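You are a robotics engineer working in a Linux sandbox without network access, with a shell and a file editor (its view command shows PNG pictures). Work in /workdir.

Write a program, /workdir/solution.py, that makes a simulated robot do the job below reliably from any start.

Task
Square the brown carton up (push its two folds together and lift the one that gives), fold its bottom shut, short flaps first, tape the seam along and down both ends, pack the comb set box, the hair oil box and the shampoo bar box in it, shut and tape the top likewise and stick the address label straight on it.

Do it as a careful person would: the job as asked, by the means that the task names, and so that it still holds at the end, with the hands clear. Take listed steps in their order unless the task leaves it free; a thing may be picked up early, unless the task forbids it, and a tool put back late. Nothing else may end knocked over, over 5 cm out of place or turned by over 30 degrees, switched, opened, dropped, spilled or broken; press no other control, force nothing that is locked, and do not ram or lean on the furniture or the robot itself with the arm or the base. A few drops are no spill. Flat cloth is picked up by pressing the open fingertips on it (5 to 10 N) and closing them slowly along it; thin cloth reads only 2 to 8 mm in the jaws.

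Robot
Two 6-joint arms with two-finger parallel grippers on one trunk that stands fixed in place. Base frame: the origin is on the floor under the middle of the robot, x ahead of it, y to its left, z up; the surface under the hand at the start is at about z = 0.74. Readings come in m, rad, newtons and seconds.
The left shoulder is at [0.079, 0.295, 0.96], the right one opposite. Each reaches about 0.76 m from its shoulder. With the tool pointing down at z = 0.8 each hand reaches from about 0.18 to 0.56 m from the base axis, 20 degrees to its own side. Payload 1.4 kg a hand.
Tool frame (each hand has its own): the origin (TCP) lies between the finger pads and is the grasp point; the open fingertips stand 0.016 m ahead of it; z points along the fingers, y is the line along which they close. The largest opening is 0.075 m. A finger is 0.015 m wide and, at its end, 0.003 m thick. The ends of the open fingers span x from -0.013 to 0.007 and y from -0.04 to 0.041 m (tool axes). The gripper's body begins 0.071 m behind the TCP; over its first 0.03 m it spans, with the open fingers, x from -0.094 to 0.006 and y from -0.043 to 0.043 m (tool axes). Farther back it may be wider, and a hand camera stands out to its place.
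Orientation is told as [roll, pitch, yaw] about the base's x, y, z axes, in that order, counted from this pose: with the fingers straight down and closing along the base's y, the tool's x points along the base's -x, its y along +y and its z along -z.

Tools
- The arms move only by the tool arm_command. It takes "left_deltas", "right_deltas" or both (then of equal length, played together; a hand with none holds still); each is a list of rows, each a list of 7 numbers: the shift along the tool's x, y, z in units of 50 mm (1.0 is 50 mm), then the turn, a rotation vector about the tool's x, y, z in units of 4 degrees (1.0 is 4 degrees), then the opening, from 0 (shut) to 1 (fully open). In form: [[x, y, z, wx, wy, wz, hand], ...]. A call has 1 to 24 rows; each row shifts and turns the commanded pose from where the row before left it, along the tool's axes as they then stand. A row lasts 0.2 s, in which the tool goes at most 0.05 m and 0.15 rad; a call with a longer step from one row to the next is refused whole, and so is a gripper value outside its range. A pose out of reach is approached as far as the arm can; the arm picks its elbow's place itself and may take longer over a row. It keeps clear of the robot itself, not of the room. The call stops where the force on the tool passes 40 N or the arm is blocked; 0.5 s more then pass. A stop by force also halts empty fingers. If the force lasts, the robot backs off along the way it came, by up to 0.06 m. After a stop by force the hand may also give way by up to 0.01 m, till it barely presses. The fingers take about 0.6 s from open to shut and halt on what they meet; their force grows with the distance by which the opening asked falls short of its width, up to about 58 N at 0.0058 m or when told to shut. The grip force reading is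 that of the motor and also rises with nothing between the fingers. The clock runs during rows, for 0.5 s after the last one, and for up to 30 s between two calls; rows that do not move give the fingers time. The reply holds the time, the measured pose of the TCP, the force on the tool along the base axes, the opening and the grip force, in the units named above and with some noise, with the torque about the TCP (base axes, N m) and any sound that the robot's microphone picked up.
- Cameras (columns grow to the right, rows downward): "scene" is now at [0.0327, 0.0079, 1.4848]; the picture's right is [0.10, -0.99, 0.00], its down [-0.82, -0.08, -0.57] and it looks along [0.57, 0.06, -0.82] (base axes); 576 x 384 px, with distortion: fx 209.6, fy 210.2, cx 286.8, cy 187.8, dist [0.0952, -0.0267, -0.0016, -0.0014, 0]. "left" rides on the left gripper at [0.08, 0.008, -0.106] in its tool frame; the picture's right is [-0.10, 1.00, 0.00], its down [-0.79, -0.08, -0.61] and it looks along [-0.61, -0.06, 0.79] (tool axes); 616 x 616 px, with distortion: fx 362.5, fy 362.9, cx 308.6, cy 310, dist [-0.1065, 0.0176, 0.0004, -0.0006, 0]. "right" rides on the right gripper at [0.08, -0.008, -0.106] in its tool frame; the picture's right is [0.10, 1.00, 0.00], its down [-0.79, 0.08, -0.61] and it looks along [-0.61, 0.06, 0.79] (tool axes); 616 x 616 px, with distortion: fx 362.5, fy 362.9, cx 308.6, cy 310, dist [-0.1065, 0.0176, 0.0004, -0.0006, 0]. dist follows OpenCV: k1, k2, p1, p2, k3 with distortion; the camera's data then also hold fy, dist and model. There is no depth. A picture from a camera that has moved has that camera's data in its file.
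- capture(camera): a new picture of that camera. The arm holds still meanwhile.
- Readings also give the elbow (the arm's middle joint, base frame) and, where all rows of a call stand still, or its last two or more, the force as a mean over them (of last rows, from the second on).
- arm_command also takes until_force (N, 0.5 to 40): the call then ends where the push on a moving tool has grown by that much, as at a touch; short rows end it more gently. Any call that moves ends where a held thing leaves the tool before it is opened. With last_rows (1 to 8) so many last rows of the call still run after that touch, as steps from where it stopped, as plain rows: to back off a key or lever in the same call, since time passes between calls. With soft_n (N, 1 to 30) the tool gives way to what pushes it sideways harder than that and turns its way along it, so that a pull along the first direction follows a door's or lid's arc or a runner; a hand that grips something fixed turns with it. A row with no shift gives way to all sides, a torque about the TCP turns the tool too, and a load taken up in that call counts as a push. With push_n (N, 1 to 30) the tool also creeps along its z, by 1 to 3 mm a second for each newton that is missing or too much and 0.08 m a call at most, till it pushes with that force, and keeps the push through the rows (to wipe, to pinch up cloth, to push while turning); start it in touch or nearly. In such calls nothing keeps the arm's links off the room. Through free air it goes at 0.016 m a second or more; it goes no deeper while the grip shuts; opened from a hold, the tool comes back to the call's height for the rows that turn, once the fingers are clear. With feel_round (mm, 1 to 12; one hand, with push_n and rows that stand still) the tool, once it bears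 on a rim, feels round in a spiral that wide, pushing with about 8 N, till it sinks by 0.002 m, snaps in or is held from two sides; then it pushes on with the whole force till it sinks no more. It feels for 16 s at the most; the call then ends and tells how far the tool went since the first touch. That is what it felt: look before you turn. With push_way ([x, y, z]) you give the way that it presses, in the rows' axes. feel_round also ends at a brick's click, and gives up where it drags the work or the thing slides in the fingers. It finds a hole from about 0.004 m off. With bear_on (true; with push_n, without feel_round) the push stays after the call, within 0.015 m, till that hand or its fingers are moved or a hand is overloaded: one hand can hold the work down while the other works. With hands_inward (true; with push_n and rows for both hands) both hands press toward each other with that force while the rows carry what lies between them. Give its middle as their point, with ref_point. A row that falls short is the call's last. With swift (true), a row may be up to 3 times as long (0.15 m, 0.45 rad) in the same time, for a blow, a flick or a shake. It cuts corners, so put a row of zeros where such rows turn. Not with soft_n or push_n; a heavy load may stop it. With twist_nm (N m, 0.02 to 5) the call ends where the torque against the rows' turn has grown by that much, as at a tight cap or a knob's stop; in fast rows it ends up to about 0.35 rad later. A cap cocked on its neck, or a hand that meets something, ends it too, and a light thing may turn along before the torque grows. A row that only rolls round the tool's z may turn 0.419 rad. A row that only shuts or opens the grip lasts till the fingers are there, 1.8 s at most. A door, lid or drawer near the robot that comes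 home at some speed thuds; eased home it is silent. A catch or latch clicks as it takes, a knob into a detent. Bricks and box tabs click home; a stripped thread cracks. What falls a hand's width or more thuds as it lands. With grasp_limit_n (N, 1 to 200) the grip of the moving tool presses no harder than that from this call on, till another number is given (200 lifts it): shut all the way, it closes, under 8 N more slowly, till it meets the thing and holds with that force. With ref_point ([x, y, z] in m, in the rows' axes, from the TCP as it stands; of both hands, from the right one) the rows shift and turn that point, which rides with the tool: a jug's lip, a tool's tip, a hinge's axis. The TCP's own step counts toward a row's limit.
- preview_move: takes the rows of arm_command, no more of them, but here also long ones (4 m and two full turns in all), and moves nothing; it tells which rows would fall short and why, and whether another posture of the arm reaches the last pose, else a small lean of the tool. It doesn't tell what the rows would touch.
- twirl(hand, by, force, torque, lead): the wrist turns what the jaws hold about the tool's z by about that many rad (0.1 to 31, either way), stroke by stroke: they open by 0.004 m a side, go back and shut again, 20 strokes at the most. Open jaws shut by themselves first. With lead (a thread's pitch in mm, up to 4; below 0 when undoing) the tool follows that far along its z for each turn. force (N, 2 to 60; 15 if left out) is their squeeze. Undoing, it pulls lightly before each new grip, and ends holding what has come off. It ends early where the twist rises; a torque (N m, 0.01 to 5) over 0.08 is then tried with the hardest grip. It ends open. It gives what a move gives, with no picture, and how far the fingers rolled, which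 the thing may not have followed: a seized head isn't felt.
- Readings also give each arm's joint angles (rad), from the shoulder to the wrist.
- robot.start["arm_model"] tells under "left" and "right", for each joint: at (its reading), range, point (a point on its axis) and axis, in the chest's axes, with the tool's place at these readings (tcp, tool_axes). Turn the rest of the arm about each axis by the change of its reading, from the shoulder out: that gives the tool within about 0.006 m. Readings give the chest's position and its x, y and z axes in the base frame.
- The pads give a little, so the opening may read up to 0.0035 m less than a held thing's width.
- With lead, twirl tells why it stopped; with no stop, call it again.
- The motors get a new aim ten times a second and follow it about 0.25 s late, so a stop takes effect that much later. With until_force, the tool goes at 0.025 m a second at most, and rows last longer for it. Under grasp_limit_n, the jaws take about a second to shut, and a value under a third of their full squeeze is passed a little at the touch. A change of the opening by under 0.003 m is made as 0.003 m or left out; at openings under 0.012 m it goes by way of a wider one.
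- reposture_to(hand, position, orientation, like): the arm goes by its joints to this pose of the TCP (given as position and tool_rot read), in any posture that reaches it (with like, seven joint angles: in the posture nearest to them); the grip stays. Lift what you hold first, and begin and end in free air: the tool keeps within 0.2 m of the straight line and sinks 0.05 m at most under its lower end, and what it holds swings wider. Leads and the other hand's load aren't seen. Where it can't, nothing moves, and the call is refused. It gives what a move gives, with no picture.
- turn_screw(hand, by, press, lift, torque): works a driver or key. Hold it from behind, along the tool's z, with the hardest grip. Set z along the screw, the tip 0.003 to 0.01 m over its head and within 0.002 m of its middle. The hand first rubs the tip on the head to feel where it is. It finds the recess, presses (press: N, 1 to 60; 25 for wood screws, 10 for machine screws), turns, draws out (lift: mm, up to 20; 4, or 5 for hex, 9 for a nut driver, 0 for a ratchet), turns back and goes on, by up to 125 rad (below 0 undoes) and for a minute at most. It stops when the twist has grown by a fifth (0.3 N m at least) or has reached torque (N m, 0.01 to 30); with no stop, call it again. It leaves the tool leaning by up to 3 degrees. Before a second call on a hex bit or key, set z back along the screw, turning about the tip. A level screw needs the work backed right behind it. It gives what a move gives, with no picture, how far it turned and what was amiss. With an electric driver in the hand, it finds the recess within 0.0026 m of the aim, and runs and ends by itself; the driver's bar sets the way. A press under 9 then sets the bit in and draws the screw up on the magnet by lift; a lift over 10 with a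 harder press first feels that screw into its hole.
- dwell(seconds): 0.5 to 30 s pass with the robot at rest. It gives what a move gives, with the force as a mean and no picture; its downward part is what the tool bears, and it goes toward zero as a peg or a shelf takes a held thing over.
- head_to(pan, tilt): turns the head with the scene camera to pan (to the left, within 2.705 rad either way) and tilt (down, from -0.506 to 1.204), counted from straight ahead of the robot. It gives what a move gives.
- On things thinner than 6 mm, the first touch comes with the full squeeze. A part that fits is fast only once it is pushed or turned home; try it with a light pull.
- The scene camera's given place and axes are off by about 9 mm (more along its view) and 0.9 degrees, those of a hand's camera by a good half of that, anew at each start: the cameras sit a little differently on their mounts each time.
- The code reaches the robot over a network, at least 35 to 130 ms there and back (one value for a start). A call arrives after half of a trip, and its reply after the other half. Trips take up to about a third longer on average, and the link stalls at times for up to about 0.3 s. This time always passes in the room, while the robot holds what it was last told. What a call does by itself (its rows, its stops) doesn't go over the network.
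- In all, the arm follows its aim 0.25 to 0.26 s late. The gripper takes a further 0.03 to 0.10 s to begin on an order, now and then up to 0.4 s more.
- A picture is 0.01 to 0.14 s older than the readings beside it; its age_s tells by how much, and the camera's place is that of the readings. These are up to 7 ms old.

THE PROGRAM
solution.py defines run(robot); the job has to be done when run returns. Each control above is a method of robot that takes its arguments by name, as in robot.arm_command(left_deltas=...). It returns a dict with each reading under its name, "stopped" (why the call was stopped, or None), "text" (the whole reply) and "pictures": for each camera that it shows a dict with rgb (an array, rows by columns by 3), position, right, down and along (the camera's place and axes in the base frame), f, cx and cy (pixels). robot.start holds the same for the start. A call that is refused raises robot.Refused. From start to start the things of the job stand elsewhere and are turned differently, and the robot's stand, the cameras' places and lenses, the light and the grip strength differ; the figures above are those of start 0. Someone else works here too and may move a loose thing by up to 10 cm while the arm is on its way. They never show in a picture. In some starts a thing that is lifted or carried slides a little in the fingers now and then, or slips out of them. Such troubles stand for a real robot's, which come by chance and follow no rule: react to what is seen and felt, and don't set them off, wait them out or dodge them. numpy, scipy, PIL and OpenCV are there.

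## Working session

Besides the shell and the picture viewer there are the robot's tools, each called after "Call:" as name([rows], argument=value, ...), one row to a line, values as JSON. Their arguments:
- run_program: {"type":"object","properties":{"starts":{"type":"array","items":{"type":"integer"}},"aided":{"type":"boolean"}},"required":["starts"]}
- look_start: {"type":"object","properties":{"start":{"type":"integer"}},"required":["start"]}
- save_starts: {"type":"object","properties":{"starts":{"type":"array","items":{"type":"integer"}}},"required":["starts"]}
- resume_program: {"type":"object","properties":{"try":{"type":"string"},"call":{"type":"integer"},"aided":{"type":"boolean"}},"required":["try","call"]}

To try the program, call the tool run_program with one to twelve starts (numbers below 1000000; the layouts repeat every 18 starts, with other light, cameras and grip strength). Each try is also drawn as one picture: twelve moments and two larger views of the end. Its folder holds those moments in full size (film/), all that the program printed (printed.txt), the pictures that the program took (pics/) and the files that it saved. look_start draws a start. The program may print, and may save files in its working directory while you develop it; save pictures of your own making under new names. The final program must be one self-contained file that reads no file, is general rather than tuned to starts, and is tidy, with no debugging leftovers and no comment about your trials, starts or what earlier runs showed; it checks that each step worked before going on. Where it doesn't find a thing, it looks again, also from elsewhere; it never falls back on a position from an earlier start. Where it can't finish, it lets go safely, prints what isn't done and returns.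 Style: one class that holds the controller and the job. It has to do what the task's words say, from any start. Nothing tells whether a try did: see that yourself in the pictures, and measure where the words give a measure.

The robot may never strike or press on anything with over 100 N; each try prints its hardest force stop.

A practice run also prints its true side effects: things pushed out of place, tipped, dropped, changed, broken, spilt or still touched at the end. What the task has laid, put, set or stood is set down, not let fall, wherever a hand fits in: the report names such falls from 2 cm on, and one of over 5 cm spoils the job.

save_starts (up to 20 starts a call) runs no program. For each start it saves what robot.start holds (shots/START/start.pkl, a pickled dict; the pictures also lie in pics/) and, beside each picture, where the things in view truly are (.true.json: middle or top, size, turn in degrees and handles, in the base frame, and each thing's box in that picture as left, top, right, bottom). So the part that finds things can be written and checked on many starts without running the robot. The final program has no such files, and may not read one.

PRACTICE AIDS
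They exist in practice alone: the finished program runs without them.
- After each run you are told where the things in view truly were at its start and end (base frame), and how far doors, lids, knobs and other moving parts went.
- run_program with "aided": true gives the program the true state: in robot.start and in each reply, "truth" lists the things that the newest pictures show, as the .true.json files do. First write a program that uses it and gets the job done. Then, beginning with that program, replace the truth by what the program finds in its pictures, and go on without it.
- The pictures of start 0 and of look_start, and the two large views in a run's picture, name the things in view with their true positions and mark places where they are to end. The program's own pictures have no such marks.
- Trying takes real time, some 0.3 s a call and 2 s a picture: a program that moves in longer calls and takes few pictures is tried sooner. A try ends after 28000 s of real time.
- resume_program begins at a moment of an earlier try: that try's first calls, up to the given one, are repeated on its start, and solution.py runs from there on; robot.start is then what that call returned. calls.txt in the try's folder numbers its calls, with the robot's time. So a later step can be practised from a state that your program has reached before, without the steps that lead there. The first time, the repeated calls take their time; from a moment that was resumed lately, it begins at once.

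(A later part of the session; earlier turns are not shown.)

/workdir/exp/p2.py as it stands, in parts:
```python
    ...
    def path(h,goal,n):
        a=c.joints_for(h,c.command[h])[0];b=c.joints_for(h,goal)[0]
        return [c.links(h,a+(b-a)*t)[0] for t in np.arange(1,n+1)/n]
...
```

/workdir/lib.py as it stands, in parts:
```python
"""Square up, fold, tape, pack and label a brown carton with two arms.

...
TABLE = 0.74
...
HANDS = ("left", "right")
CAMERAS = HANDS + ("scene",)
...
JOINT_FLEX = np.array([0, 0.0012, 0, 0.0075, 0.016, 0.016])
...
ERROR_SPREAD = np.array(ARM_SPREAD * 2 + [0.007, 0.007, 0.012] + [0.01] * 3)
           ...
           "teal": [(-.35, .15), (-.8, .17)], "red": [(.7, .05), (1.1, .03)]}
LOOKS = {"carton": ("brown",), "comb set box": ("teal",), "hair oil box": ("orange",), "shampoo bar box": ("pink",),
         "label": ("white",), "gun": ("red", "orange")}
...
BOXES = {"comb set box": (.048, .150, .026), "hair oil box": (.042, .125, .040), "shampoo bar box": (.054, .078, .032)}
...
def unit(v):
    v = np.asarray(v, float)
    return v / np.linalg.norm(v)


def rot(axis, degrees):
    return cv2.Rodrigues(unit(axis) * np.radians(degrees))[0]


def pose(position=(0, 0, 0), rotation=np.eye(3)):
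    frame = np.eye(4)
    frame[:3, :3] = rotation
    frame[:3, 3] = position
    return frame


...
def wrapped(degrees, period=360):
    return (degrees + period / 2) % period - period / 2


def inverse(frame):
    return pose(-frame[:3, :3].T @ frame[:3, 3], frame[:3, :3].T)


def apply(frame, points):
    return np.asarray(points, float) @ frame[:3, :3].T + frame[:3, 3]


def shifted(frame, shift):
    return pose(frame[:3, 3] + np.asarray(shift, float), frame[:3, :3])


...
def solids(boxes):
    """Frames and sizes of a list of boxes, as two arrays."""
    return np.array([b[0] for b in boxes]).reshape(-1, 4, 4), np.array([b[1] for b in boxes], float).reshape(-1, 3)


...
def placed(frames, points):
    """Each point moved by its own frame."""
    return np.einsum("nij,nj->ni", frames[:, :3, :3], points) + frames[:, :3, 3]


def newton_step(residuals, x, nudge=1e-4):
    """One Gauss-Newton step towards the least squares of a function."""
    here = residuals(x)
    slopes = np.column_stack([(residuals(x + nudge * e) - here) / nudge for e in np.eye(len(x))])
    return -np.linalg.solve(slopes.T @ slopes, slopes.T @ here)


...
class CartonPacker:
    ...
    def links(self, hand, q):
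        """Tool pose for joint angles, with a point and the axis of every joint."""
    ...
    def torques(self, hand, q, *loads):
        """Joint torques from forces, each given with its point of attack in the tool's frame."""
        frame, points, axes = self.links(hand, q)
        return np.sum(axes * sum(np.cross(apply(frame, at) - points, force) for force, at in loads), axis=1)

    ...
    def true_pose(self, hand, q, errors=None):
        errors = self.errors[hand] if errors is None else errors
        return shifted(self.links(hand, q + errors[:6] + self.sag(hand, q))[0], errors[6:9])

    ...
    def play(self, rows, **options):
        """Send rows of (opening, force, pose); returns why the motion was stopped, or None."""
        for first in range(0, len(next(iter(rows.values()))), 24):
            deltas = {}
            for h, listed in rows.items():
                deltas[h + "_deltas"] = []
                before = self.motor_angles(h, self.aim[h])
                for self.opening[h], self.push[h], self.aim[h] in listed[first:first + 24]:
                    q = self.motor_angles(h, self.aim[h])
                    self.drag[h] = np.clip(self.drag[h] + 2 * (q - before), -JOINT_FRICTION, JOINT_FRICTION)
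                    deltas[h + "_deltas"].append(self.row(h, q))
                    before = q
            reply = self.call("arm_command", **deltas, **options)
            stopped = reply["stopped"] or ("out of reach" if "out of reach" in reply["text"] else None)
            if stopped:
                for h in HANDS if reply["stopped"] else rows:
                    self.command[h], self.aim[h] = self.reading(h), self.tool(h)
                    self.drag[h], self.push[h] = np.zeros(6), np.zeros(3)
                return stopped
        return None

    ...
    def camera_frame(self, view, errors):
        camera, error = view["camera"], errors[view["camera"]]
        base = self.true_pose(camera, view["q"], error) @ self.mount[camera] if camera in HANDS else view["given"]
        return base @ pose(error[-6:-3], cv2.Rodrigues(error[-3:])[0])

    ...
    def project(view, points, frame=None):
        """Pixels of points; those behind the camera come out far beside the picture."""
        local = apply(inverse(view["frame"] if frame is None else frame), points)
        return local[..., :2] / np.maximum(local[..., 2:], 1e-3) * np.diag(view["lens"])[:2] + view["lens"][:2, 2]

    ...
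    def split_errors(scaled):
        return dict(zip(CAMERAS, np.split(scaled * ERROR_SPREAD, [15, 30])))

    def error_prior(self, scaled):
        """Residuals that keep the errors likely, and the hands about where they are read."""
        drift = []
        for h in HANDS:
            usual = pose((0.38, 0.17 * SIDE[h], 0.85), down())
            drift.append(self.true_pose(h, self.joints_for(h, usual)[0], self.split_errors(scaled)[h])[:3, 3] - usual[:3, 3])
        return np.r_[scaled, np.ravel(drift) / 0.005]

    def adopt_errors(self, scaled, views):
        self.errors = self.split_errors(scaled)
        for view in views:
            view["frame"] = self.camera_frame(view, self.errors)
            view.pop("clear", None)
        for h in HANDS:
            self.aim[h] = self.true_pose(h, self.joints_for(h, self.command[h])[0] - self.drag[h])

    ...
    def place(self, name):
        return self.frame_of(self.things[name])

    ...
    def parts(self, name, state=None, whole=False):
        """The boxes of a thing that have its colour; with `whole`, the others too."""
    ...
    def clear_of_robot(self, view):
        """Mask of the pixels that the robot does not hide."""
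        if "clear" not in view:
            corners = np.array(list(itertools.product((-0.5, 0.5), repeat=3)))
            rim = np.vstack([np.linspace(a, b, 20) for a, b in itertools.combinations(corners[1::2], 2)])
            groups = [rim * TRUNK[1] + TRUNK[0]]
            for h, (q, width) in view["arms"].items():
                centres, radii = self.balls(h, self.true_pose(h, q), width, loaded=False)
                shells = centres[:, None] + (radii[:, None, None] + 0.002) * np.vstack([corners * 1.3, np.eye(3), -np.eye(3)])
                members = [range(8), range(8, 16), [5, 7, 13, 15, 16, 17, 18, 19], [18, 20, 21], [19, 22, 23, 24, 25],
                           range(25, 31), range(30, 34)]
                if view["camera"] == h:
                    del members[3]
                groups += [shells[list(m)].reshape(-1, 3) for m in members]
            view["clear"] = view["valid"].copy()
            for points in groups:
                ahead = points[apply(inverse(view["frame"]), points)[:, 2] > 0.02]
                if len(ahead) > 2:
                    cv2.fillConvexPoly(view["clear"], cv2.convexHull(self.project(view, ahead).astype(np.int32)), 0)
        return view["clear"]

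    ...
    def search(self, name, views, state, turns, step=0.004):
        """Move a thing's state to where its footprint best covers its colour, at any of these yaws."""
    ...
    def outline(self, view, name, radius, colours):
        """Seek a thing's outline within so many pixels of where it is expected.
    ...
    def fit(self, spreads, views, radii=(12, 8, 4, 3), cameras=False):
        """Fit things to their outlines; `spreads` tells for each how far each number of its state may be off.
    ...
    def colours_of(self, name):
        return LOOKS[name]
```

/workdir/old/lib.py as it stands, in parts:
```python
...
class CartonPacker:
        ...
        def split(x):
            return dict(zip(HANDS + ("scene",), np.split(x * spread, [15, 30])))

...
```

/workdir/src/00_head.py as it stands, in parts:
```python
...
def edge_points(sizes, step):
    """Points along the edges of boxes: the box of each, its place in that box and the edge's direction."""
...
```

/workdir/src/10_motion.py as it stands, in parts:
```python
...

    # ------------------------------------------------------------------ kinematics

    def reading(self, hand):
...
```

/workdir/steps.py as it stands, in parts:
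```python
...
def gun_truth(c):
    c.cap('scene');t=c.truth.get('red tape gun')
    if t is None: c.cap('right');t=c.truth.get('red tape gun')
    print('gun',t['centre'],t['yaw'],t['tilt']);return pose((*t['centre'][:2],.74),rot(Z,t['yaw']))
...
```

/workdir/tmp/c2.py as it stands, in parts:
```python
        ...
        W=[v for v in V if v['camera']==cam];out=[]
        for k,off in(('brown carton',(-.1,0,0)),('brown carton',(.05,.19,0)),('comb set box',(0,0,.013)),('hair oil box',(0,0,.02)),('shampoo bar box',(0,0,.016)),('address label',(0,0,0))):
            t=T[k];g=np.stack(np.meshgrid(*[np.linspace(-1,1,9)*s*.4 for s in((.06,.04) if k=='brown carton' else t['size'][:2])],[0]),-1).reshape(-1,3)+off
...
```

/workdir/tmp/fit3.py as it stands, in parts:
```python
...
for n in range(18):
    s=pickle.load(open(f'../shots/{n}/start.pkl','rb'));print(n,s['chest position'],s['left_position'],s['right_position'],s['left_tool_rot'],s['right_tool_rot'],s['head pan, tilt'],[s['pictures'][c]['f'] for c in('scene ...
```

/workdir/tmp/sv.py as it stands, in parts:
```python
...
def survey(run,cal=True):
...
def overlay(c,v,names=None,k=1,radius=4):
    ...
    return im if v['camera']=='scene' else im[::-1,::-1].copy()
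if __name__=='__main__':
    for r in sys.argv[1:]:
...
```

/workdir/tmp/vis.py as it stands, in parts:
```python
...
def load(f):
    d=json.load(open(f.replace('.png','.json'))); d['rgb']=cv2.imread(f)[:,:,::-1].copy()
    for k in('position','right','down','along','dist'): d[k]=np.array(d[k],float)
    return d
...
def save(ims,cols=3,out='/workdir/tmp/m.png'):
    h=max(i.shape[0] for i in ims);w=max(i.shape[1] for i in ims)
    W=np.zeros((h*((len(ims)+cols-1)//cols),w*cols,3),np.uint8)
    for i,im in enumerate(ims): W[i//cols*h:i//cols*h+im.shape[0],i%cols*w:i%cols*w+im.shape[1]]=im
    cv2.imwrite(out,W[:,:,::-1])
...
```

```bash
cd /workdir; python3 - <<'E'
s=open('src/10_motion.py').read()
i=s.index("\n    # ------------------------------------------------------------------ kinematics")
open('src/10_motion.py','w').write(s[i:])
E
cat src/[0-8]*.py > lib.py; export OMP_NUM_THREADS=1; python3 tmp/sv.py 068_start13 068_start16 & python3 tmp/sv.py 068_start4 068_start17; wait
cat > tmp/c3.py <<'E'
from sv import *
FLAT=(.01,.01,0,0,0,5)
def truth_state(T,n):
    k={'carton':'brown carton','label':'address label','gun':'red tape gun'}.get(n,n)
    if k in T: return np.r_[T[k]['centre'][:2],T[k]['yaw']+(0 if n=='gun' else 90)]
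def report(c,T,tag,q=None):
    N=[n for n in LOOKS if truth_state(T,n) is not None];A=np.array([truth_state(T,n) for n in N]);B=np.array([c.things[n][[0,1,5]] for n in N])
    def res(x): return (apply(pose((x[0],x[1],0),rot(Z,x[2])),np.c_[B[:,:2],B[:,0]*0])[:,:2]-A[:,:2])
    x=least_squares(lambda x:res(x).ravel(),np.zeros(3)).x
    print(tag,'gauge',(x*(1e3,1e3,1)).round(1),*[f"{n[:4]} {(r*1e3).round(1)} {wrapped(b[2]+x[2]-a[2],180):.1f}"+(f" q{q[n][0]:.2f}" if q else '') for n,r,a,b in zip(N,res(x),A,B)])
def find_all(c,V):
    c.things['carton']=c.search('carton',V,np.r_[0,0,TABLE,0,0,0,2,0,0,0,0],range(-88,90,4))
    for n in BOXES: c.things[n]=c.search(n,V,np.r_[0,0,TABLE+BOXES[n][2]/2,0,0,0],range(-90,90,6))
    c.things['label']=c.search('label',V,np.r_[0,0,TABLE+.075,0,0,0],c.things['carton'][5]+np.arange(-84,90,6))
    c.things['gun']=c.search('gun',V,np.r_[0,0,TABLE,0,0,0],range(-180,180,5))
if __name__=='__main__':
  for r in sys.argv[1:]:
    c,V,T=survey(r);t=time.time();find_all(c,V[:1]+V[-2:]+V[5:7]+V[10:12]+V[-4:-2]);print(r,time.time()-t);report(c,T,'search')
    sp={n:FLAT+(0,)*(len(c.things[n])-6) for n in LOOKS}
    t=time.time();q=c.fit(sp,V,(8,4));report(c,T,'fit',q)
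    q=c.fit(sp,V,(6,4,3),True);report(c,T,'joint',q);print(time.time()-t)
    for h in c.errors: print('    ',(c.errors[h]*1e3).round(1))
    pickle.dump((c.errors,c.things),open(f'/workdir/runs/{r}/fit.pkl','wb'))
    if r==sys.argv[-1]: save([overlay(c,V[i]) for i in(5,10,17,-2,-1,0)],3)
E
cd tmp;  python3 c3.py 068_start4 068_start17 > c3a.txt & python3 c3.py 068_start13 068_start16; wait; cat c3a.txt
```

```text
068_start4 15.711189270019531 749 {'left': array([ 0.03, -0.2 ]), 'right': array([ 0.07, -0.21]), 'scene': array([ 0.05, -0.19])}
     [  3.1  13.1  -0.  -11.9  -1.1  -4.2  -3.8  -0.3   4.6   1.2  -1.    7.4   2.    0.3  -0.2]
     [  2.6   5.9  10.4 -34.2  30.4  10.2  -3.6   0.8   6.5  -2.9   1.1   5.7   6.5  -2.5  -0.8]
     [ 1.4 -8.4  7.6 -4.1 -5.5 -0.1]
068_start17 17.828635692596436 641 {'left': array([ 0.09, -0.22]), 'right': array([ 0.05, -0.23]), 'scene': array([ 0.07, -0.21])}
     [  8.1   4.2   4.8 -29.5  37.9  57.9  -5.7   1.1   3.5  -5.5  -6.2   1.8  -8.1  -6.2  -4.5]
     [  2.    7.2  12.1 -44.6   6.7 -24.9  -7.3   2.6   7.6  -4.3   3.9  -6.4  -2.7   9.1   8.1]
     [  4.8  -8.8   8.3 -22.6   1.3  -4.4]
068_start13 19.68970513343811 537 {'left': array([ 0.06, -0.21]), 'right': array([ 0.08, -0.23]), 'scene': array([ 0.01, -0.18])}
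     [ -8.1  13.    7.   52.1 -21.2  -4.   14.    0.6   3.7   5.6   3.2   1.3   0.8  14.7  10. ]
     [ -8.9   4.6   6.8  27.9 -14.1   3.    6.9  -1.5   2.3  -2.4  -1.2  14.9 -13.3  -7.1  -4.9]
     [ 0.6 -2.7  4.6 -9.   4.7 -4.5]
068_start16 18.174586057662964 503 {'left': array([ 0.1, -0.2]), 'right': array([ 0.1 , -0.21]), 'scene': array([ 0.05, -0.19])}
     [-15.7  12.2   3.  -22.6  -8.9 -41.6  -3.5  -4.4   6.2  -5.6  -3.2   8.5  -6.4  -0.3   2.9]
     [ -4.9  -4.1  13.5 -53.6 -52.7 -32.6  -3.3  -7.7   4.5   3.5 -11.8   1.5   3.7   2.9   0.2]
     [-1.5  4.3 -1.8 -9.9  3.2 13. ]
068_start13 1.971144199371338
search gauge [ 4.3 -0.5  0.2] cart [-2.6  1.3] 1.2 comb [ 0.8 -3. ] 0.2 hair [ 0.8 -0.8] 0.2 sham [-1.3 -2.6] -4.8 labe [ 1.8 -0.3] 1.2 gun [0.5 5.4] -3.8
fit gauge [ 4.1 -0.4  0.2] cart [-0.7 -1.1] -0.0 q0.80 comb [ 0.3 -1. ] 0.8 q0.77 hair [ 0.5 -0.9] 0.4 q0.62 sham [-0.  -0.6] 0.6 q0.90 labe [0.2 0.6] 0.7 q0.64 gun [-0.2  2.9] 0.4 q0.80
joint gauge [3.4 0.  0.1] cart [-0.9 -1.2] -0.2 q0.95 comb [0.  1.1] 0.5 q0.77 hair [0.2 0.5] -0.1 q0.67 sham [-0.1  0.6] 0.5 q0.93 labe [0.4 0.9] 0.3 q0.87 gun [ 0.4 -1.8] 0.3 q0.86
7.4716150760650635
     [ -3.1  -5.4  10.9  52.7 -21.9  -6.   13.7   3.7   1.7   5.6   1.8   0.8  -1.7  14.9  10.3]
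     [ -8.7  11.6  -3.5  32.3 -14.2  -2.5   5.4  -1.5   4.5  -3.8   0.8  12.  -11.9  -6.1  -3.9]
     [ 4.6 -2.9 -2.7 -7.5  0.9 -4.6]
068_start16 1.9963531494140625
search gauge [ 2.6 -3.5  0.2] cart [0.8 1.2] 0.2 comb [ 1.  -1.3] 3.2 hair [ 2.2 -2.9] -0.8 sham [-0.2 -2.8] 3.2 labe [-3.1 -1.3] -0.8 gun [-0.7  7.2] 1.2
fit gauge [ 0.7  0.9 -0.2] cart [ 0.6 -1. ] -0.1 q0.67 comb [ 0.9 -0.8] 0.2 q0.82 hair [ 1.3 -0.6] -0.0 q0.69 sham [-0.2 -0.5] 0.5 q0.86 labe [-2.1 -0.6] -0.5 q0.60 gun [-0.5  3.5] 0.8 q0.71
joint gauge [-0.1  1.7 -0.3] cart [ 0.6 -1.5] -0.2 q0.91 comb [-0.7  0.9] -0.2 q0.84 hair [0.3 0.7] 0.3 q0.86 sham [-0.2  1.4] 0.2 q0.96 labe [0.2 1.1] -0.7 q0.89 gun [-0.3 -2.6] 0.1 q0.76
7.658472537994385
     [-12.2   0.7   2.9 -21.8 -10.1 -41.5  -4.8  -1.6   5.   -5.5  -3.6   6.3  -7.5  -0.5   2.8]
     [ -3.3   3.6   8.9 -54.1 -49.9 -35.4  -3.6  -7.7   8.4   2.2 -11.4  -3.    3.    4.3   1.7]
     [  0.2   3.3 -14.   -9.5   2.3  13.2]
068_start4 1.9600732326507568
search gauge [ 30.4 -73.   11.9] cart [-44.    5.2] 10.9 comb [-42.1 -36.4] 8.9 hair [-72.4 -44.5] 2.9 sham [-76.9 -22.3] 11.9 labe [243.4  23.1] 3.9 gun [-7.9 74.9] 6.9
fit gauge [ 28.3 -76.5  12. ] cart [-43.2   5.6] 10.9 q0.64 comb [-46.5 -38.2] 11.0 q0.83 hair [-71.  -38.8] 10.6 q0.76 sham [-81.6 -23.5] 11.5 q0.98 labe [245.9  22.6] 7.4 q0.14 gun [-3.5 72.4] 11.2 q0.55
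joint gauge [ 20.7 -73.7  11.4] cart [-44.8   6.5] 10.7 q0.93 comb [-49.7 -36.4] 11.2 q0.89 hair [-71.8 -36.7] 11.2 q0.85 sham [-82.1 -22.7] 10.9 q0.99 labe [246.4  20. ] 10.3 q0.13 gun [ 2.  69.3] 11.7 q0.80
7.410681486129761
     [ 1.3 -5.8  8.2 -9.7 -3.5 -2.1 -0.5  1.   5.9 -0.9 -3.1  5.9 -1.5  0.7  0.9]
     [  5.9  -4.    8.4 -29.9  32.4  10.   -7.9  -3.   11.5  -2.4  -3.7   5.4   0.2  -2.7  -1.3]
     [-3.9 -5.9  4.4  0.8  1.6 -6.1]
068_start17 1.9865591526031494
search gauge [13.3 44.1 -5.4] cart [-14.8  13.8] -5.4 comb [ 8.  -5.9] -3.4 hair [-4.9 -3.7] -0.4 sham [-9.6 -5.8] -4.4 labe [-13.6 -15.1] -7.4 gun [34.9 16.7] 13.6
fit gauge [13.2 44.4 -5.3] cart [-16.7  10.1] -5.6 q0.75 comb [10.5 -3.1] -3.8 q0.46 hair [-2.6 -1.5] -2.7 q0.50 sham [-9.1 -5.2] -4.8 q0.46 labe [-14.  -13.5] -6.4 q0.41 gun [32.  13.3] 13.9 q0.73
joint gauge [ 8.1 42.1 -4.9] cart [-17.6   9.4] -5.0 q0.94 comb [10.7 -0.6] -4.3 q0.86 hair [-1.6 -0.6] -4.3 q0.83 sham [-8.4 -3.3] -4.8 q0.89 labe [ -9.  -12.5] -4.8 q0.92 gun [25.8  7.5] 15.5 q0.71
7.468925714492798
     [  6.7  -0.9   5.2 -28.5  38.   55.4  -7.3   2.2   9.3  -6.1  -7.8   1.8 -12.4  -5.4  -3.5]
     [  4.9  -7.2  12.3 -40.8   3.  -26.7  -6.8  -0.7   8.4  -4.    2.4  -7.4  -6.8   8.3   7.2]
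     [  3.7  -1.6  -5.  -11.    2.7  -1.3]
```

View /workdir/tmp/m.png

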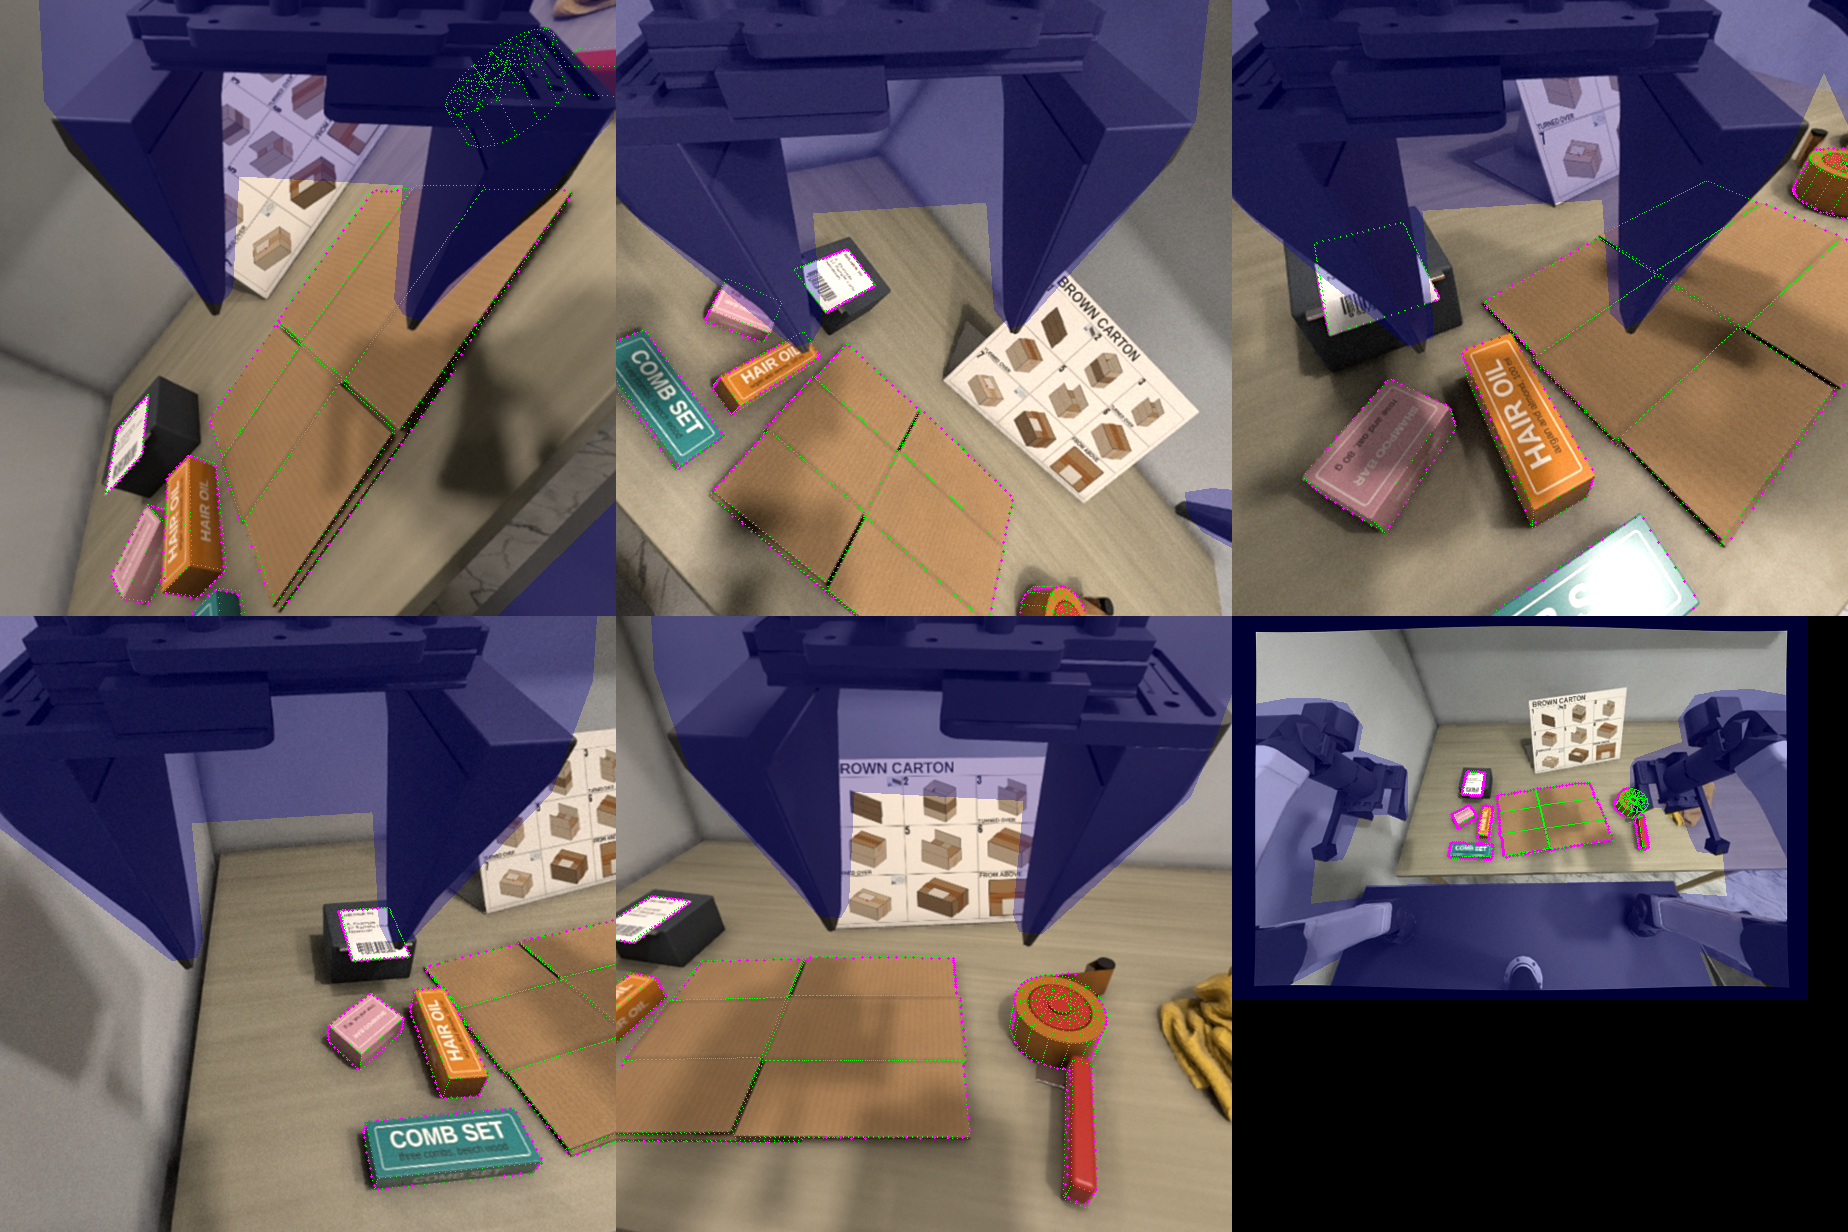

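```bash
cd /workdir; sed -i 's/\[5, 7, 13, 15, 16, 17, 18, 19\]/range(16, 20)/' src/25_things.py; cat src/[0-8]*.py > lib.py; cat > tmp/c4.py <<'E'
from c3 import *
ims=[]
for r in('068_start13','068_start16','068_start4','068_start17'):
    c,V,T=survey(r);e,c.things=pickle.load(open(f'/workdir/runs/{r}/fit.pkl','rb'));c.adopt_errors(np.concatenate([e[k] for k in CAMERAS])/ERROR_SPREAD,V)
    for h in HANDS:
        W=[v for v in V if v['camera']==h];M=np.percentile([v['rgb'][...,1] for v in W],70,axis=0).astype(np.float32);v=W[3];Tt=c.true_pose(h,v['q'])
        out=[]
        for s in(1,-1):
            u=c.project(v,apply(Tt,(-.002,s*(v['arms'][h][1]/2+.0015),.016)));i,j=int(u[1]),int(u[0])
            im=cv2.resize(np.clip(M[i-20:i+20,j-20:j+20]*2,0,255).astype(np.uint8),None,fx=5,fy=5,interpolation=cv2.INTER_CUBIC);im=np.dstack([im]*3)
            cv2.circle(im,(int((u[0]-j+20.5)*5),int((u[1]-i+20.5)*5)),3,(255,0,0),-1);ims.append(im)
    if r[-2:] in('13','16'):
      for n in('carton','gun','comb set box','label'):
        F,S=solids(c.parts(n));acc={}
        for v in V:
            if v['camera']=='scene': continue
            cnt,part,local,nor,pix=c.outline(v,n,3,c.colours_of(n));P=placed(F[part],local);d=np.linalg.norm(P-v['frame'][:3,3],axis=1)
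            m=-np.sum((c.project(v,P)-pix)*nor,1)*d/362*1e3;L=apply(inverse(c.place(n)),P)
            for l,mm,p in zip(L,m,part):
                if n=='carton': k=('near' if l[0]<-.13 else 'far' if l[0]>.13 else ('left' if l[1]>0 else 'right')+('wall' if abs(l[0])<.05 else 'flap'),'up' if l[2]>.002 else 'lo')
                elif n=='gun': k=(('roll',int(np.degrees(np.arctan2(l[1]-.008,l[0]-.038))//90)) if p<8 else ('end' if l[0]<-.151 else 'hl' if l[1]>-.018 else 'hr',0),'up' if l[2]>.029 else 'lo')
                else: s=np.abs(l)/S[0]*2;k=(tuple(np.where(s>.999,np.sign(l),0).astype(int)[:3 if n!='label' else 2]),)
                acc.setdefault(k,[]).append(mm)
        print(r,n,*[f"{k}:{np.median(a):.1f}({len(a)})".replace(' ','').replace("'",'') for k,a in sorted(acc.items(),key=str) if len(a)>8])
save(ims,8)
E
cd tmp; OMP_NUM_THREADS=1 python3 c4.py
```

```text
068_start13 carton (far,lo):0.1(68) (far,up):-0.0(522) (leftflap,lo):-0.4(103) (leftflap,up):-0.0(115) (leftwall,lo):-0.2(84) (leftwall,up):0.5(59) (near,lo):0.6(17) (near,up):0.8(64) (rightflap,up):0.7(61) (rightwall,up):0.2(40)
068_start13 gun ((hl,0),lo):-5.7(25) ((hr,0),up):5.5(31) ((roll,-1),up):-0.8(37) ((roll,-2),lo):-1.6(14) ((roll,-2),up):0.7(45) ((roll,0),lo):-2.9(66) ((roll,0),up):-1.7(43) ((roll,1),lo):-0.3(63)
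068_start13 comb set box ((np.int64(-1),np.int64(0),np.int64(1)),):3.6(37) ((np.int64(0),np.int64(-1),np.int64(-1)),):-2.1(18) ((np.int64(0),np.int64(-1),np.int64(1)),):-0.4(28) ((np.int64(0),np.int64(1),np.int64(1)),):1.8(15) ((np.int64(1),np.int64(0),np.int64(-1)),):-3.2(31) ((np.int64(1),np.int64(0),np.int64(1)),):0.0(90) ((np.int64(1),np.int64(1),np.int64(0)),):-1.2(11)
068_start13 label ((np.int64(-1),np.int64(0)),):0.1(194) ((np.int64(0),np.int64(-1)),):0.3(317) ((np.int64(0),np.int64(1)),):0.3(243) ((np.int64(1),np.int64(0)),):-0.1(170)
068_start16 carton (far,lo):0.4(22) (far,up):-0.3(671) (leftflap,lo):-0.6(133) (leftflap,up):0.2(194) (leftwall,lo):0.0(85) (leftwall,up):-0.1(121) (near,lo):-0.2(206) (near,up):0.1(275) (rightflap,up):-0.2(142) (rightwall,up):-0.5(88)
068_start16 gun ((end,0),lo):-2.6(10) ((end,0),up):-2.4(12) ((hl,0),lo):-3.2(66) ((hl,0),up):6.7(9) ((hr,0),up):1.2(58) ((roll,-1),up):2.8(59) ((roll,-2),lo):-3.0(42) ((roll,-2),up):-1.7(76) ((roll,0),lo):-1.5(128) ((roll,0),up):0.4(138) ((roll,1),lo):0.3(93) ((roll,1),up):-1.9(9)
068_start16 comb set box ((np.int64(-1),np.int64(-1),np.int64(0)),):0.2(35) ((np.int64(-1),np.int64(0),np.int64(-1)),):-1.0(98) ((np.int64(-1),np.int64(0),np.int64(1)),):1.9(98) ((np.int64(-1),np.int64(1),np.int64(0)),):0.2(16) ((np.int64(0),np.int64(-1),np.int64(-1)),):-0.8(70) ((np.int64(0),np.int64(-1),np.int64(1)),):-0.0(59) ((np.int64(0),np.int64(1),np.int64(-1)),):0.2(27) ((np.int64(0),np.int64(1),np.int64(1)),):0.2(40) ((np.int64(1),np.int64(-1),np.int64(0)),):-0.2(41) ((np.int64(1),np.int64(0),np.int64(-1)),):-2.7(33) ((np.int64(1),np.int64(0),np.int64(1)),):-0.0(192) ((np.int64(1),np.int64(1),np.int64(0)),):-1.2(18)
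068_start16 label ((np.int64(-1),np.int64(0)),):0.0(210) ((np.int64(0),np.int64(-1)),):0.5(345) ((np.int64(0),np.int64(1)),):0.8(332) ((np.int64(1),np.int64(0)),):-0.3(189)
```

View /workdir/tmp/m.png

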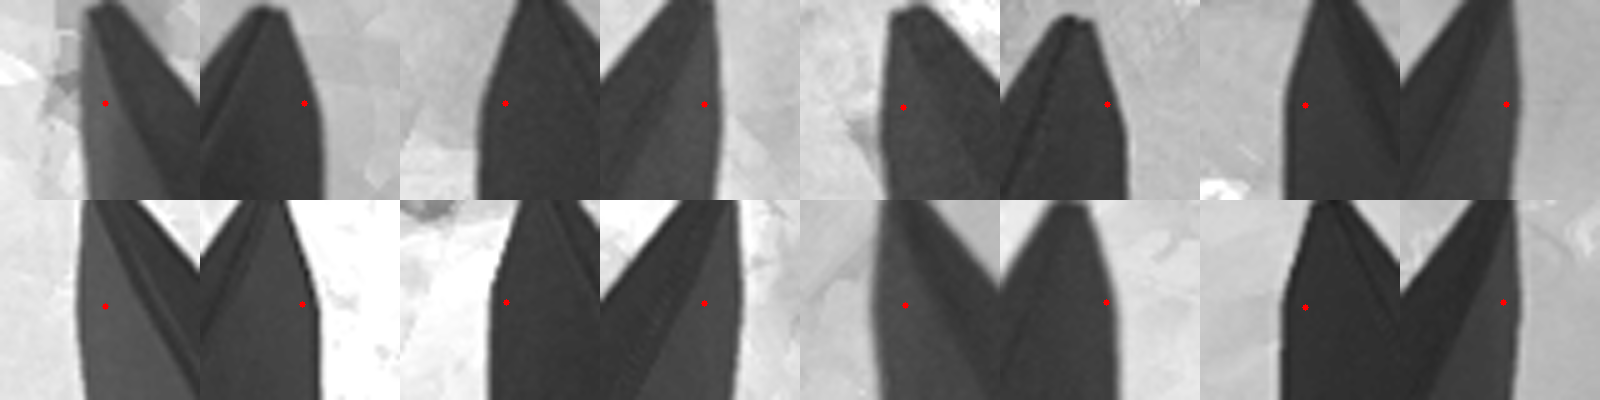

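```bash
cd /workdir; cat >> tmp/sv.py <<'E'
def zoom(c,v,n,size=400,radius=3):
    F,S=solids(c.parts(n));p,l,_=edge_points(S,.01);u=c.project(v,placed(F[p],l));m=(u.min(0)+u.max(0))/2;w=(u.max(0)-u.min(0)).max()*1.15;k=size/w
    im=overlay(c,v,[n],k,radius)
    if v['camera']!='scene': im=im[::-1,::-1]
    return cv2.getRectSubPix(np.ascontiguousarray(im),(size,size),tuple(map(float,m*k)))
def best_views(c,V,n,k): return sorted(V,key=lambda v:-c.outline(v,n,3,c.colours_of(n))[0]/np.linalg.norm(v['frame'][:3,3]-c.things[n][:3]))[:k]
def fitted(r):
    c,V,T=survey(r);e,c.things=pickle.load(open(f'/workdir/runs/{r}/fit.pkl','rb'));c.adopt_errors(np.concatenate([e[k] for k in CAMERAS])/ERROR_SPREAD,V);return c,V,T
E
cat > tmp/c5.py <<'E'
from c3 import *
c,V,T=fitted('068_start16')
save([zoom(c,v,n) for n in('comb set box','gun') for v in best_views(c,V,n,4)],4)
E
cd tmp; OMP_NUM_THREADS=1 python3 c5.py
```

```text
(no output)
```

View /workdir/tmp/m.png

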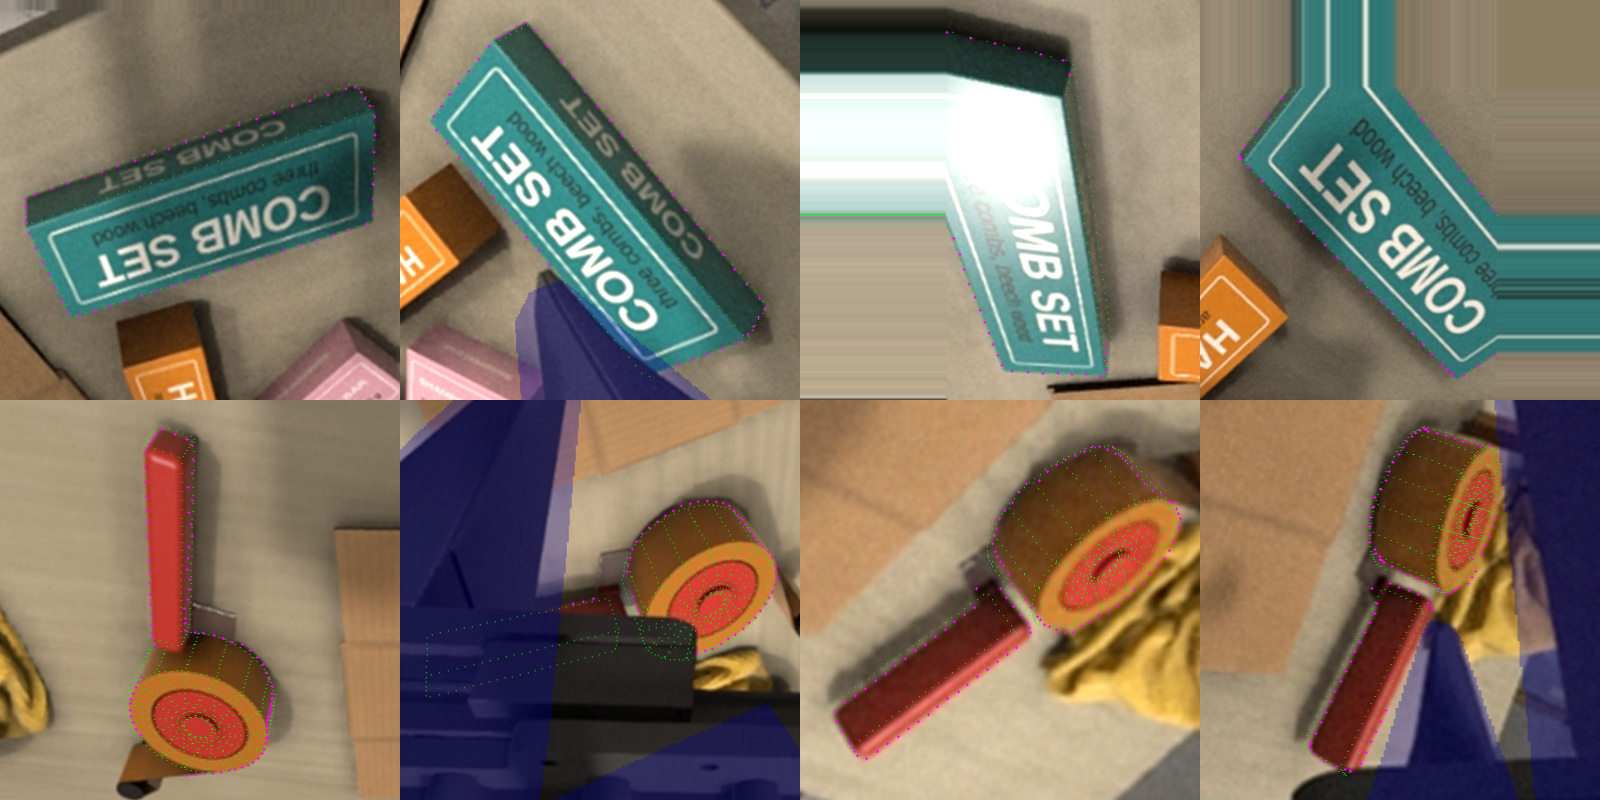

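```bash
cd /workdir; cat > tmp/c6.py <<'E'
from c3 import *
import lib
for r in('068_start16','068_start13'):
    c,V,T=fitted(r);out=[]
    for i,v in enumerate(V):
        S=[(solids(c.parts(n))[0],)+c.outline(v,n,4,c.colours_of(n))[1:] for n in LOOKS if n!='gun']
        P=np.vstack([placed(F[p],l) for F,p,l,_,_ in S]);N=np.vstack([s[3] for s in S]);U=np.vstack([s[4] for s in S])
        if len(P)<30: continue
        f=lambda x:np.sum((c.project(v,P,v['frame']@pose((0,0,0),rot(X,x[0])@rot(Y,x[1])@rot(Z,x[2])))-U)*N,1)
        s=least_squares(f,np.zeros(3),loss='cauchy',f_scale=.7)
        out.append(f"{i}{v['camera'][0]} {np.radians(s.x[:2]*1e3).round(1)} {np.median(abs(f(s.x*0))):.2f}>{np.median(abs(f(s.x))):.2f}")
    print(r,*out,sep=' | ')
    log=pickle.load(open(f'/workdir/runs/{r}/log.pkl','rb'))
    d=[]
    for a,b in zip(log,log[1:]):
        if a[1]=='arm_command' and b[1]=='capture' and 'left_position' in b[3]: d.append(round(1e3*np.linalg.norm(np.subtract(a[3]['left_position'],b[3]['left_position'])),1))
    print('creep',d)
E
cd tmp; OMP_NUM_THREADS=1 python3 c6.py; python3 -c "
import pickle
l=pickle.load(open('/workdir/runs/068_start16/log.pkl','rb'));print(l[4][3])"
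```

```text
068_start16 | 0s [0.  0.1] 0.23>0.23 | 1s [-0.  -0.1] 0.24>0.24 | 4l [-2.3  1.5] 0.77>0.49 | 5r [-4.8  1.1] 0.86>0.45 | 6l [ 5.4 -1.7] 1.36>0.32 | 7r [5.  3.6] 1.16>0.38 | 8l [-1.4 -0.7] 0.64>0.44 | 9r [-7.4  0.8] 0.39>0.24 | 10l [-1.9  0.1] 0.52>0.29 | 11r [-0.5 -0. ] 0.32>0.27 | 12l [ 4.4 -3.9] 1.52>0.50 | 13r [1.  1.3] 0.44>0.35 | 14s [0.2 0.1] 0.22>0.24 | 15l [1.8 1.2] 0.54>0.36 | 16r [ 0.9 -0.4] 0.33>0.24 | 17l [-0.1 -0.8] 0.58>0.50 | 18r [-2.5 -1. ] 0.64>0.35 | 19s [-0.2  0.3] 0.24>0.25 | 20l [-0.9 -0.7] 0.57>0.46 | 21r [1.1 0.4] 0.33>0.40 | 22l [-1.7 -1.5] 0.73>0.54 | 23r [ 0.4 -1.1] 0.86>0.47 | 24l [2.3 2.3] 0.73>0.60 | 25r [ 2.9 -1.1] 0.81>0.60 | 26l [-3.  -2.1] 0.96>0.58 | 27r [-1.8  2.1] 0.62>0.43 | 28l [-1.6  0.3] 0.63>0.37 | 29r [-3.1 -0.9] 0.70>0.23 | 30l [-1.9 -3.7] 0.61>0.36 | 31r [-3.8  3.5] 0.81>0.30
creep []
068_start13 | 0s [-0.4  0.1] 0.27>0.26 | 1s [-0.5 -0. ] 0.29>0.28 | 4l [-2.2  1.2] 0.59>0.30 | 5r [-1.7 -0.4] 0.48>0.42 | 6l [2.  0.1] 0.51>0.20 | 7r [4.8 3.4] 0.83>0.43 | 8l [-3.  1.] 0.68>0.43 | 10l [-1.1  0.4] 0.38>0.28 | 11r [-0.9  1.5] 0.42>0.35 | 12l [ 1.8 -1.2] 0.74>0.50 | 14s [-0.7  1.1] 0.30>0.24 | 15l [0.5 0.6] 0.40>0.33 | 16r [ 0.3 -2.8] 0.33>0.35 | 17l [-1.4 -2.1] 1.21>0.34 | 18r [-1.4  0.9] 0.40>0.28 | 19s [-0.6  1. ] 0.29>0.25 | 20l [-0.  -0.2] 0.36>0.33 | 21r [ 3.6 -0.9] 0.95>0.41 | 22l [-0.8 -0.9] 0.58>0.48 | 23r [-1.  -0.1] 0.54>0.39 | 24l [2.3 1. ] 1.04>0.60 | 25r [ 3.6 -5.5] 1.57>0.54 | 26l [-1.9 -0.7] 0.84>0.66 | 27r [-0.7  1.2] 0.68>0.40 | 28l [-1.2  0.8] 0.48>0.21 | 29r [-1.6 -0.3] 0.37>0.24 | 30l [-0.4 -3.9] 0.69>0.28 | 31r [-1.   2.2] 0.36>0.19
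creep []
{'stopped': None, 'text': 'taken', 'taken': '', 'truth': [{'name': 'brown carton', 'centre': [0.432, -0.041, 0.742], 'size': [0.24, 0.101, 0.004], 'yaw': -82.0, 'tilt': 0, 'foot_top_z': [0.74, 0.743]}, {'name': 'comb set box', 'centre': [0.303, 0.173, 0.753], 'size': [0.15, 0.048, 0.026], 'yaw': -93.0, 'tilt': 0, 'foot_top_z': [0.74, 0.766]}, {'name': 'brown carton inside', 'top': [0.388, -0.047, 0.828], 'size': [0.228, 0.158], 'yaw': -82.0}, {'name': 'hair oil box', 'centre': [0.414, 0.127, 0.76], 'size': [0.125, 0.042, 0.04], 'yaw': -5.0, 'tilt': 0, 'foot_top_z': [0.74, 0.78]}, {'name': 'shampoo bar box', 'centre': [0.444, 0.215, 0.756], 'size': [0.078, 0.054, 0.032], 'yaw': 123.0, 'tilt': 0, 'foot_top_z': [0.74, 0.772]}, {'name': 'address label', 'centre': [0.563, 0.178, 0.815], 'size': [0.076, 0.114, 0.0], 'yaw': -93.0, 'tilt': 0, 'foot_top_z': [0.814, 0.816]}]}
```

```bash
cd /workdir; cat > tmp/c7.py <<'E'
from c3 import *
import lib
D=[]
for r in('068_start16','068_start13'):
    c,V,T=fitted(r);P,N,U,I,O=[],[],[],[],[];names=[n for n in LOOKS if n!='gun']
    for i,v in enumerate(V):
        for k,n in enumerate(names):
            _,p,l,nn,u=c.outline(v,n,4,c.colours_of(n));s=slice(None,None,2);P.append(placed(solids(c.parts(n))[0][p],l)[s]);N.append(nn[s]);U.append(u[s]);I+=[i]*len(u[s]);O+=[k]*len(u[s])
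    last={}
    for v in V:
        h=v['camera']
        if h in HANDS: v['dir']=np.sign(v['q']-last.get(h,v['q']));last[h]=v['q'];v['tau']=c.torques(h,v['q'],(-11.0*Z,(-0.04,0,-0.13)));v['tc']=[c.torques(h,v['q'],(-11*Z,np.array((-0.04,0,-0.13))+.01*e))-v['tau'] for e in np.eye(3)]
    D.append((c,V,np.vstack(P),np.vstack(N),np.vstack(U),np.array(I),np.array(O),np.array([c.things[n][:3] for n in names])))
def run(terms):
    sizes={'flex':6,'dir':6,'gsign':6,'gain':6,'com':3,'sin':6,'cos':6,'link':3,'arm':2}
    cut=np.cumsum([sizes[t] for t in terms]);k=cut[-1] if terms else 0
    def res(x):
        g=dict(zip(terms,np.split(x[:k],cut[:-1])));out=[x[:k]*.1]
        for j,(c,V,P,N,U,I,O,C) in enumerate(D):
            y=x[k+j*51:k+j*51+51];e=c.split_errors(y[:36]);m=y[36:].reshape(5,3)*.001
            Q=P+np.c_[m[O,:2],0*O]+np.cross(Z,P-C[O])*m[O,2:]*10;r=np.zeros(len(P))
            for i,v in enumerate(V):
                s=I==i
                if not s.any(): continue
                h=v['camera']
                if h in HANDS:
                    q=v['q'];dq=1e-3*(g.get('flex',0)*v['tau']+g.get('dir',0)*v['dir']+g.get('gsign',0)*np.tanh(v['tau']/.1)+g.get('gain',0)*q+g.get('sin',0)*np.sin(q)+g.get('cos',0)*np.cos(q))
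                    if 'com' in g: dq=dq+JOINT_FLEX*(g['com']@np.array(v['tc']))
                    F=c.camera_frame(dict(v,q=q+dq),e)
                    if 'link' in g:
                        _,p,a=c.links(h,q);F=shifted(F,1e-3*sum(g['link'][b]*unit(p[b+2]-p[b+1]) for b in range(3)))
                else: F=c.camera_frame(v,e)
                r[s]=np.sum((c.project(v,Q[s],F)-U[s])*N[s],1)
            out+=[r/np.sqrt(np.sqrt(1+(r/.7)**2))/1.,c.error_prior(y[:36])]
        return np.concatenate(out)
    x=np.r_[np.zeros(k),np.concatenate([np.r_[np.concatenate([d[0].errors[h] for h in CAMERAS])/ERROR_SPREAD,np.zeros(15)] for d in D])]
    for _ in range(4): x=x+newton_step(res,x,1e-3)
    print(terms,(res(x)**2).sum().round(0),x[:k].round(1),flush=True)
for t in sys.argv[1:]: run([a for a in t.split(',') if a])
E
cd tmp; export OMP_NUM_THREADS=1; python3 c7.py , flex dir gsign > a.txt & python3 c7.py gain com,flex link sin,cos; wait; cat a.txt
```

```text
['gain'] 2498.0 [-3.6  9.1  4.9  0.9  0.9 -0.1]
['com', 'flex'] 2595.0 [  0.3   0.9 -10.    0.    1.6   1.    1.2  18.3  -3.8]
['link'] 2763.0 [ 1.3  0.6 -1.3]
['sin', 'cos'] 2365.0 [-4.9 13.8 -9.5  6.9  5.5  0.6 -9.  11.2 -5.1  0.9  0.2 -1.7]
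[] 2856.0 []
['flex'] 2671.0 [  0.    1.1   1.   -8.1 -26.    3.1]
['dir'] 2343.0 [-2.5 -0.  -0.  -0.5 -1.   0.9]
['gsign'] 2935.0 [  0.   -4.3 -53.2   3.    0.2  -0.2]
```

```bash
cd /workdir/tmp; export OMP_NUM_THREADS=1; python3 c7.py dir,flex dir,gain > a.txt & python3 c7.py dir,sin,cos dir,link,com; wait; cat a.txt; python3 - <<'E'
import json,glob,numpy as np,pickle
log=pickle.load(open('/workdir/runs/068_start16/log.pkl','rb'));L={l[0]:l for l in log}
import sys;sys.path.insert(0,'/workdir/tmp')
from sv import *
c,V,T=survey('068_start16',0)
for v,f in list(zip(V,[f for f in sorted(glob.glob('/workdir/runs/068_start16/pics/*.json')) if '/000_' not in f and 'true' not in f]))[4:18]:
    if 'q' in v: print(v['camera'],((v['q']-v['arms'][v['camera']][0])*1e3).round(1),json.load(open(f)).get('age_s'))
E
```

```text
['dir', 'sin', 'cos'] 2031.0 [ -2.2  -1.4  -0.    0.1  -0.9  -0.6  -1.2  16.4 -16.1   9.   -0.5   0.5 -13.7   9.2  -3.6   1.5  -3.2   0.1]
['dir', 'link', 'com'] 2238.0 [-2.3 -0.5 -0.4 -0.7 -1.3  0.4  1.5  1.7  0.4  0.4 -0.2 -3.4]
['dir', 'flex'] 2213.0 [ -2.2   0.1   0.6   0.4  -1.    0.8   0.    1.8   3.5  -2.7 -13.1  -5.1]
['dir', 'gain'] 2157.0 [-2.1 -0.5 -0.2 -0.4 -1.2  0.3  0.5  9.2  5.6  1.7  1.5  0.1]
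left [-2.2 -1.4 -0.7  4.2 -1.9 -3.4] 0.039
right [-4.6 -2.5 -0.2  3.2 -3.  -2.9] 0.027
left [ -6.    3.1  -3.8   8.9  -3.5 -10. ] 0.037
right [-13.5   2.   -1.5  11.8  -6.7 -18.4] 0.035
left [-0.3  1.7 -2.9  2.4 -1.1  0.2] 0.022
right [-3.4 -3.9  2.4  0.6 -0.8 -3.8] 0.034
left [-1.4 -0.4  0.   0.9 -1.8 -2.5] 0.02
right [-3.5 -0.7 -1.6  1.9 -2.2 -3.5] 0.042
left [ 0.9  0.9  0.4 -0.5  0.5 -0.3] 0.018
right [-1.6 -1.3  0.1 -0.5 -0.5 -1.6] 0.05
left [ 1.7 -0.9  1.4  0.3  0.3  1.7] 0.034
right [ 0.1 -1.2  0.5  0.7  0.2  0.5] 0.022
left [ 1.2 -2.2  2.  -0.3  0.4  0.3] 0.032
```

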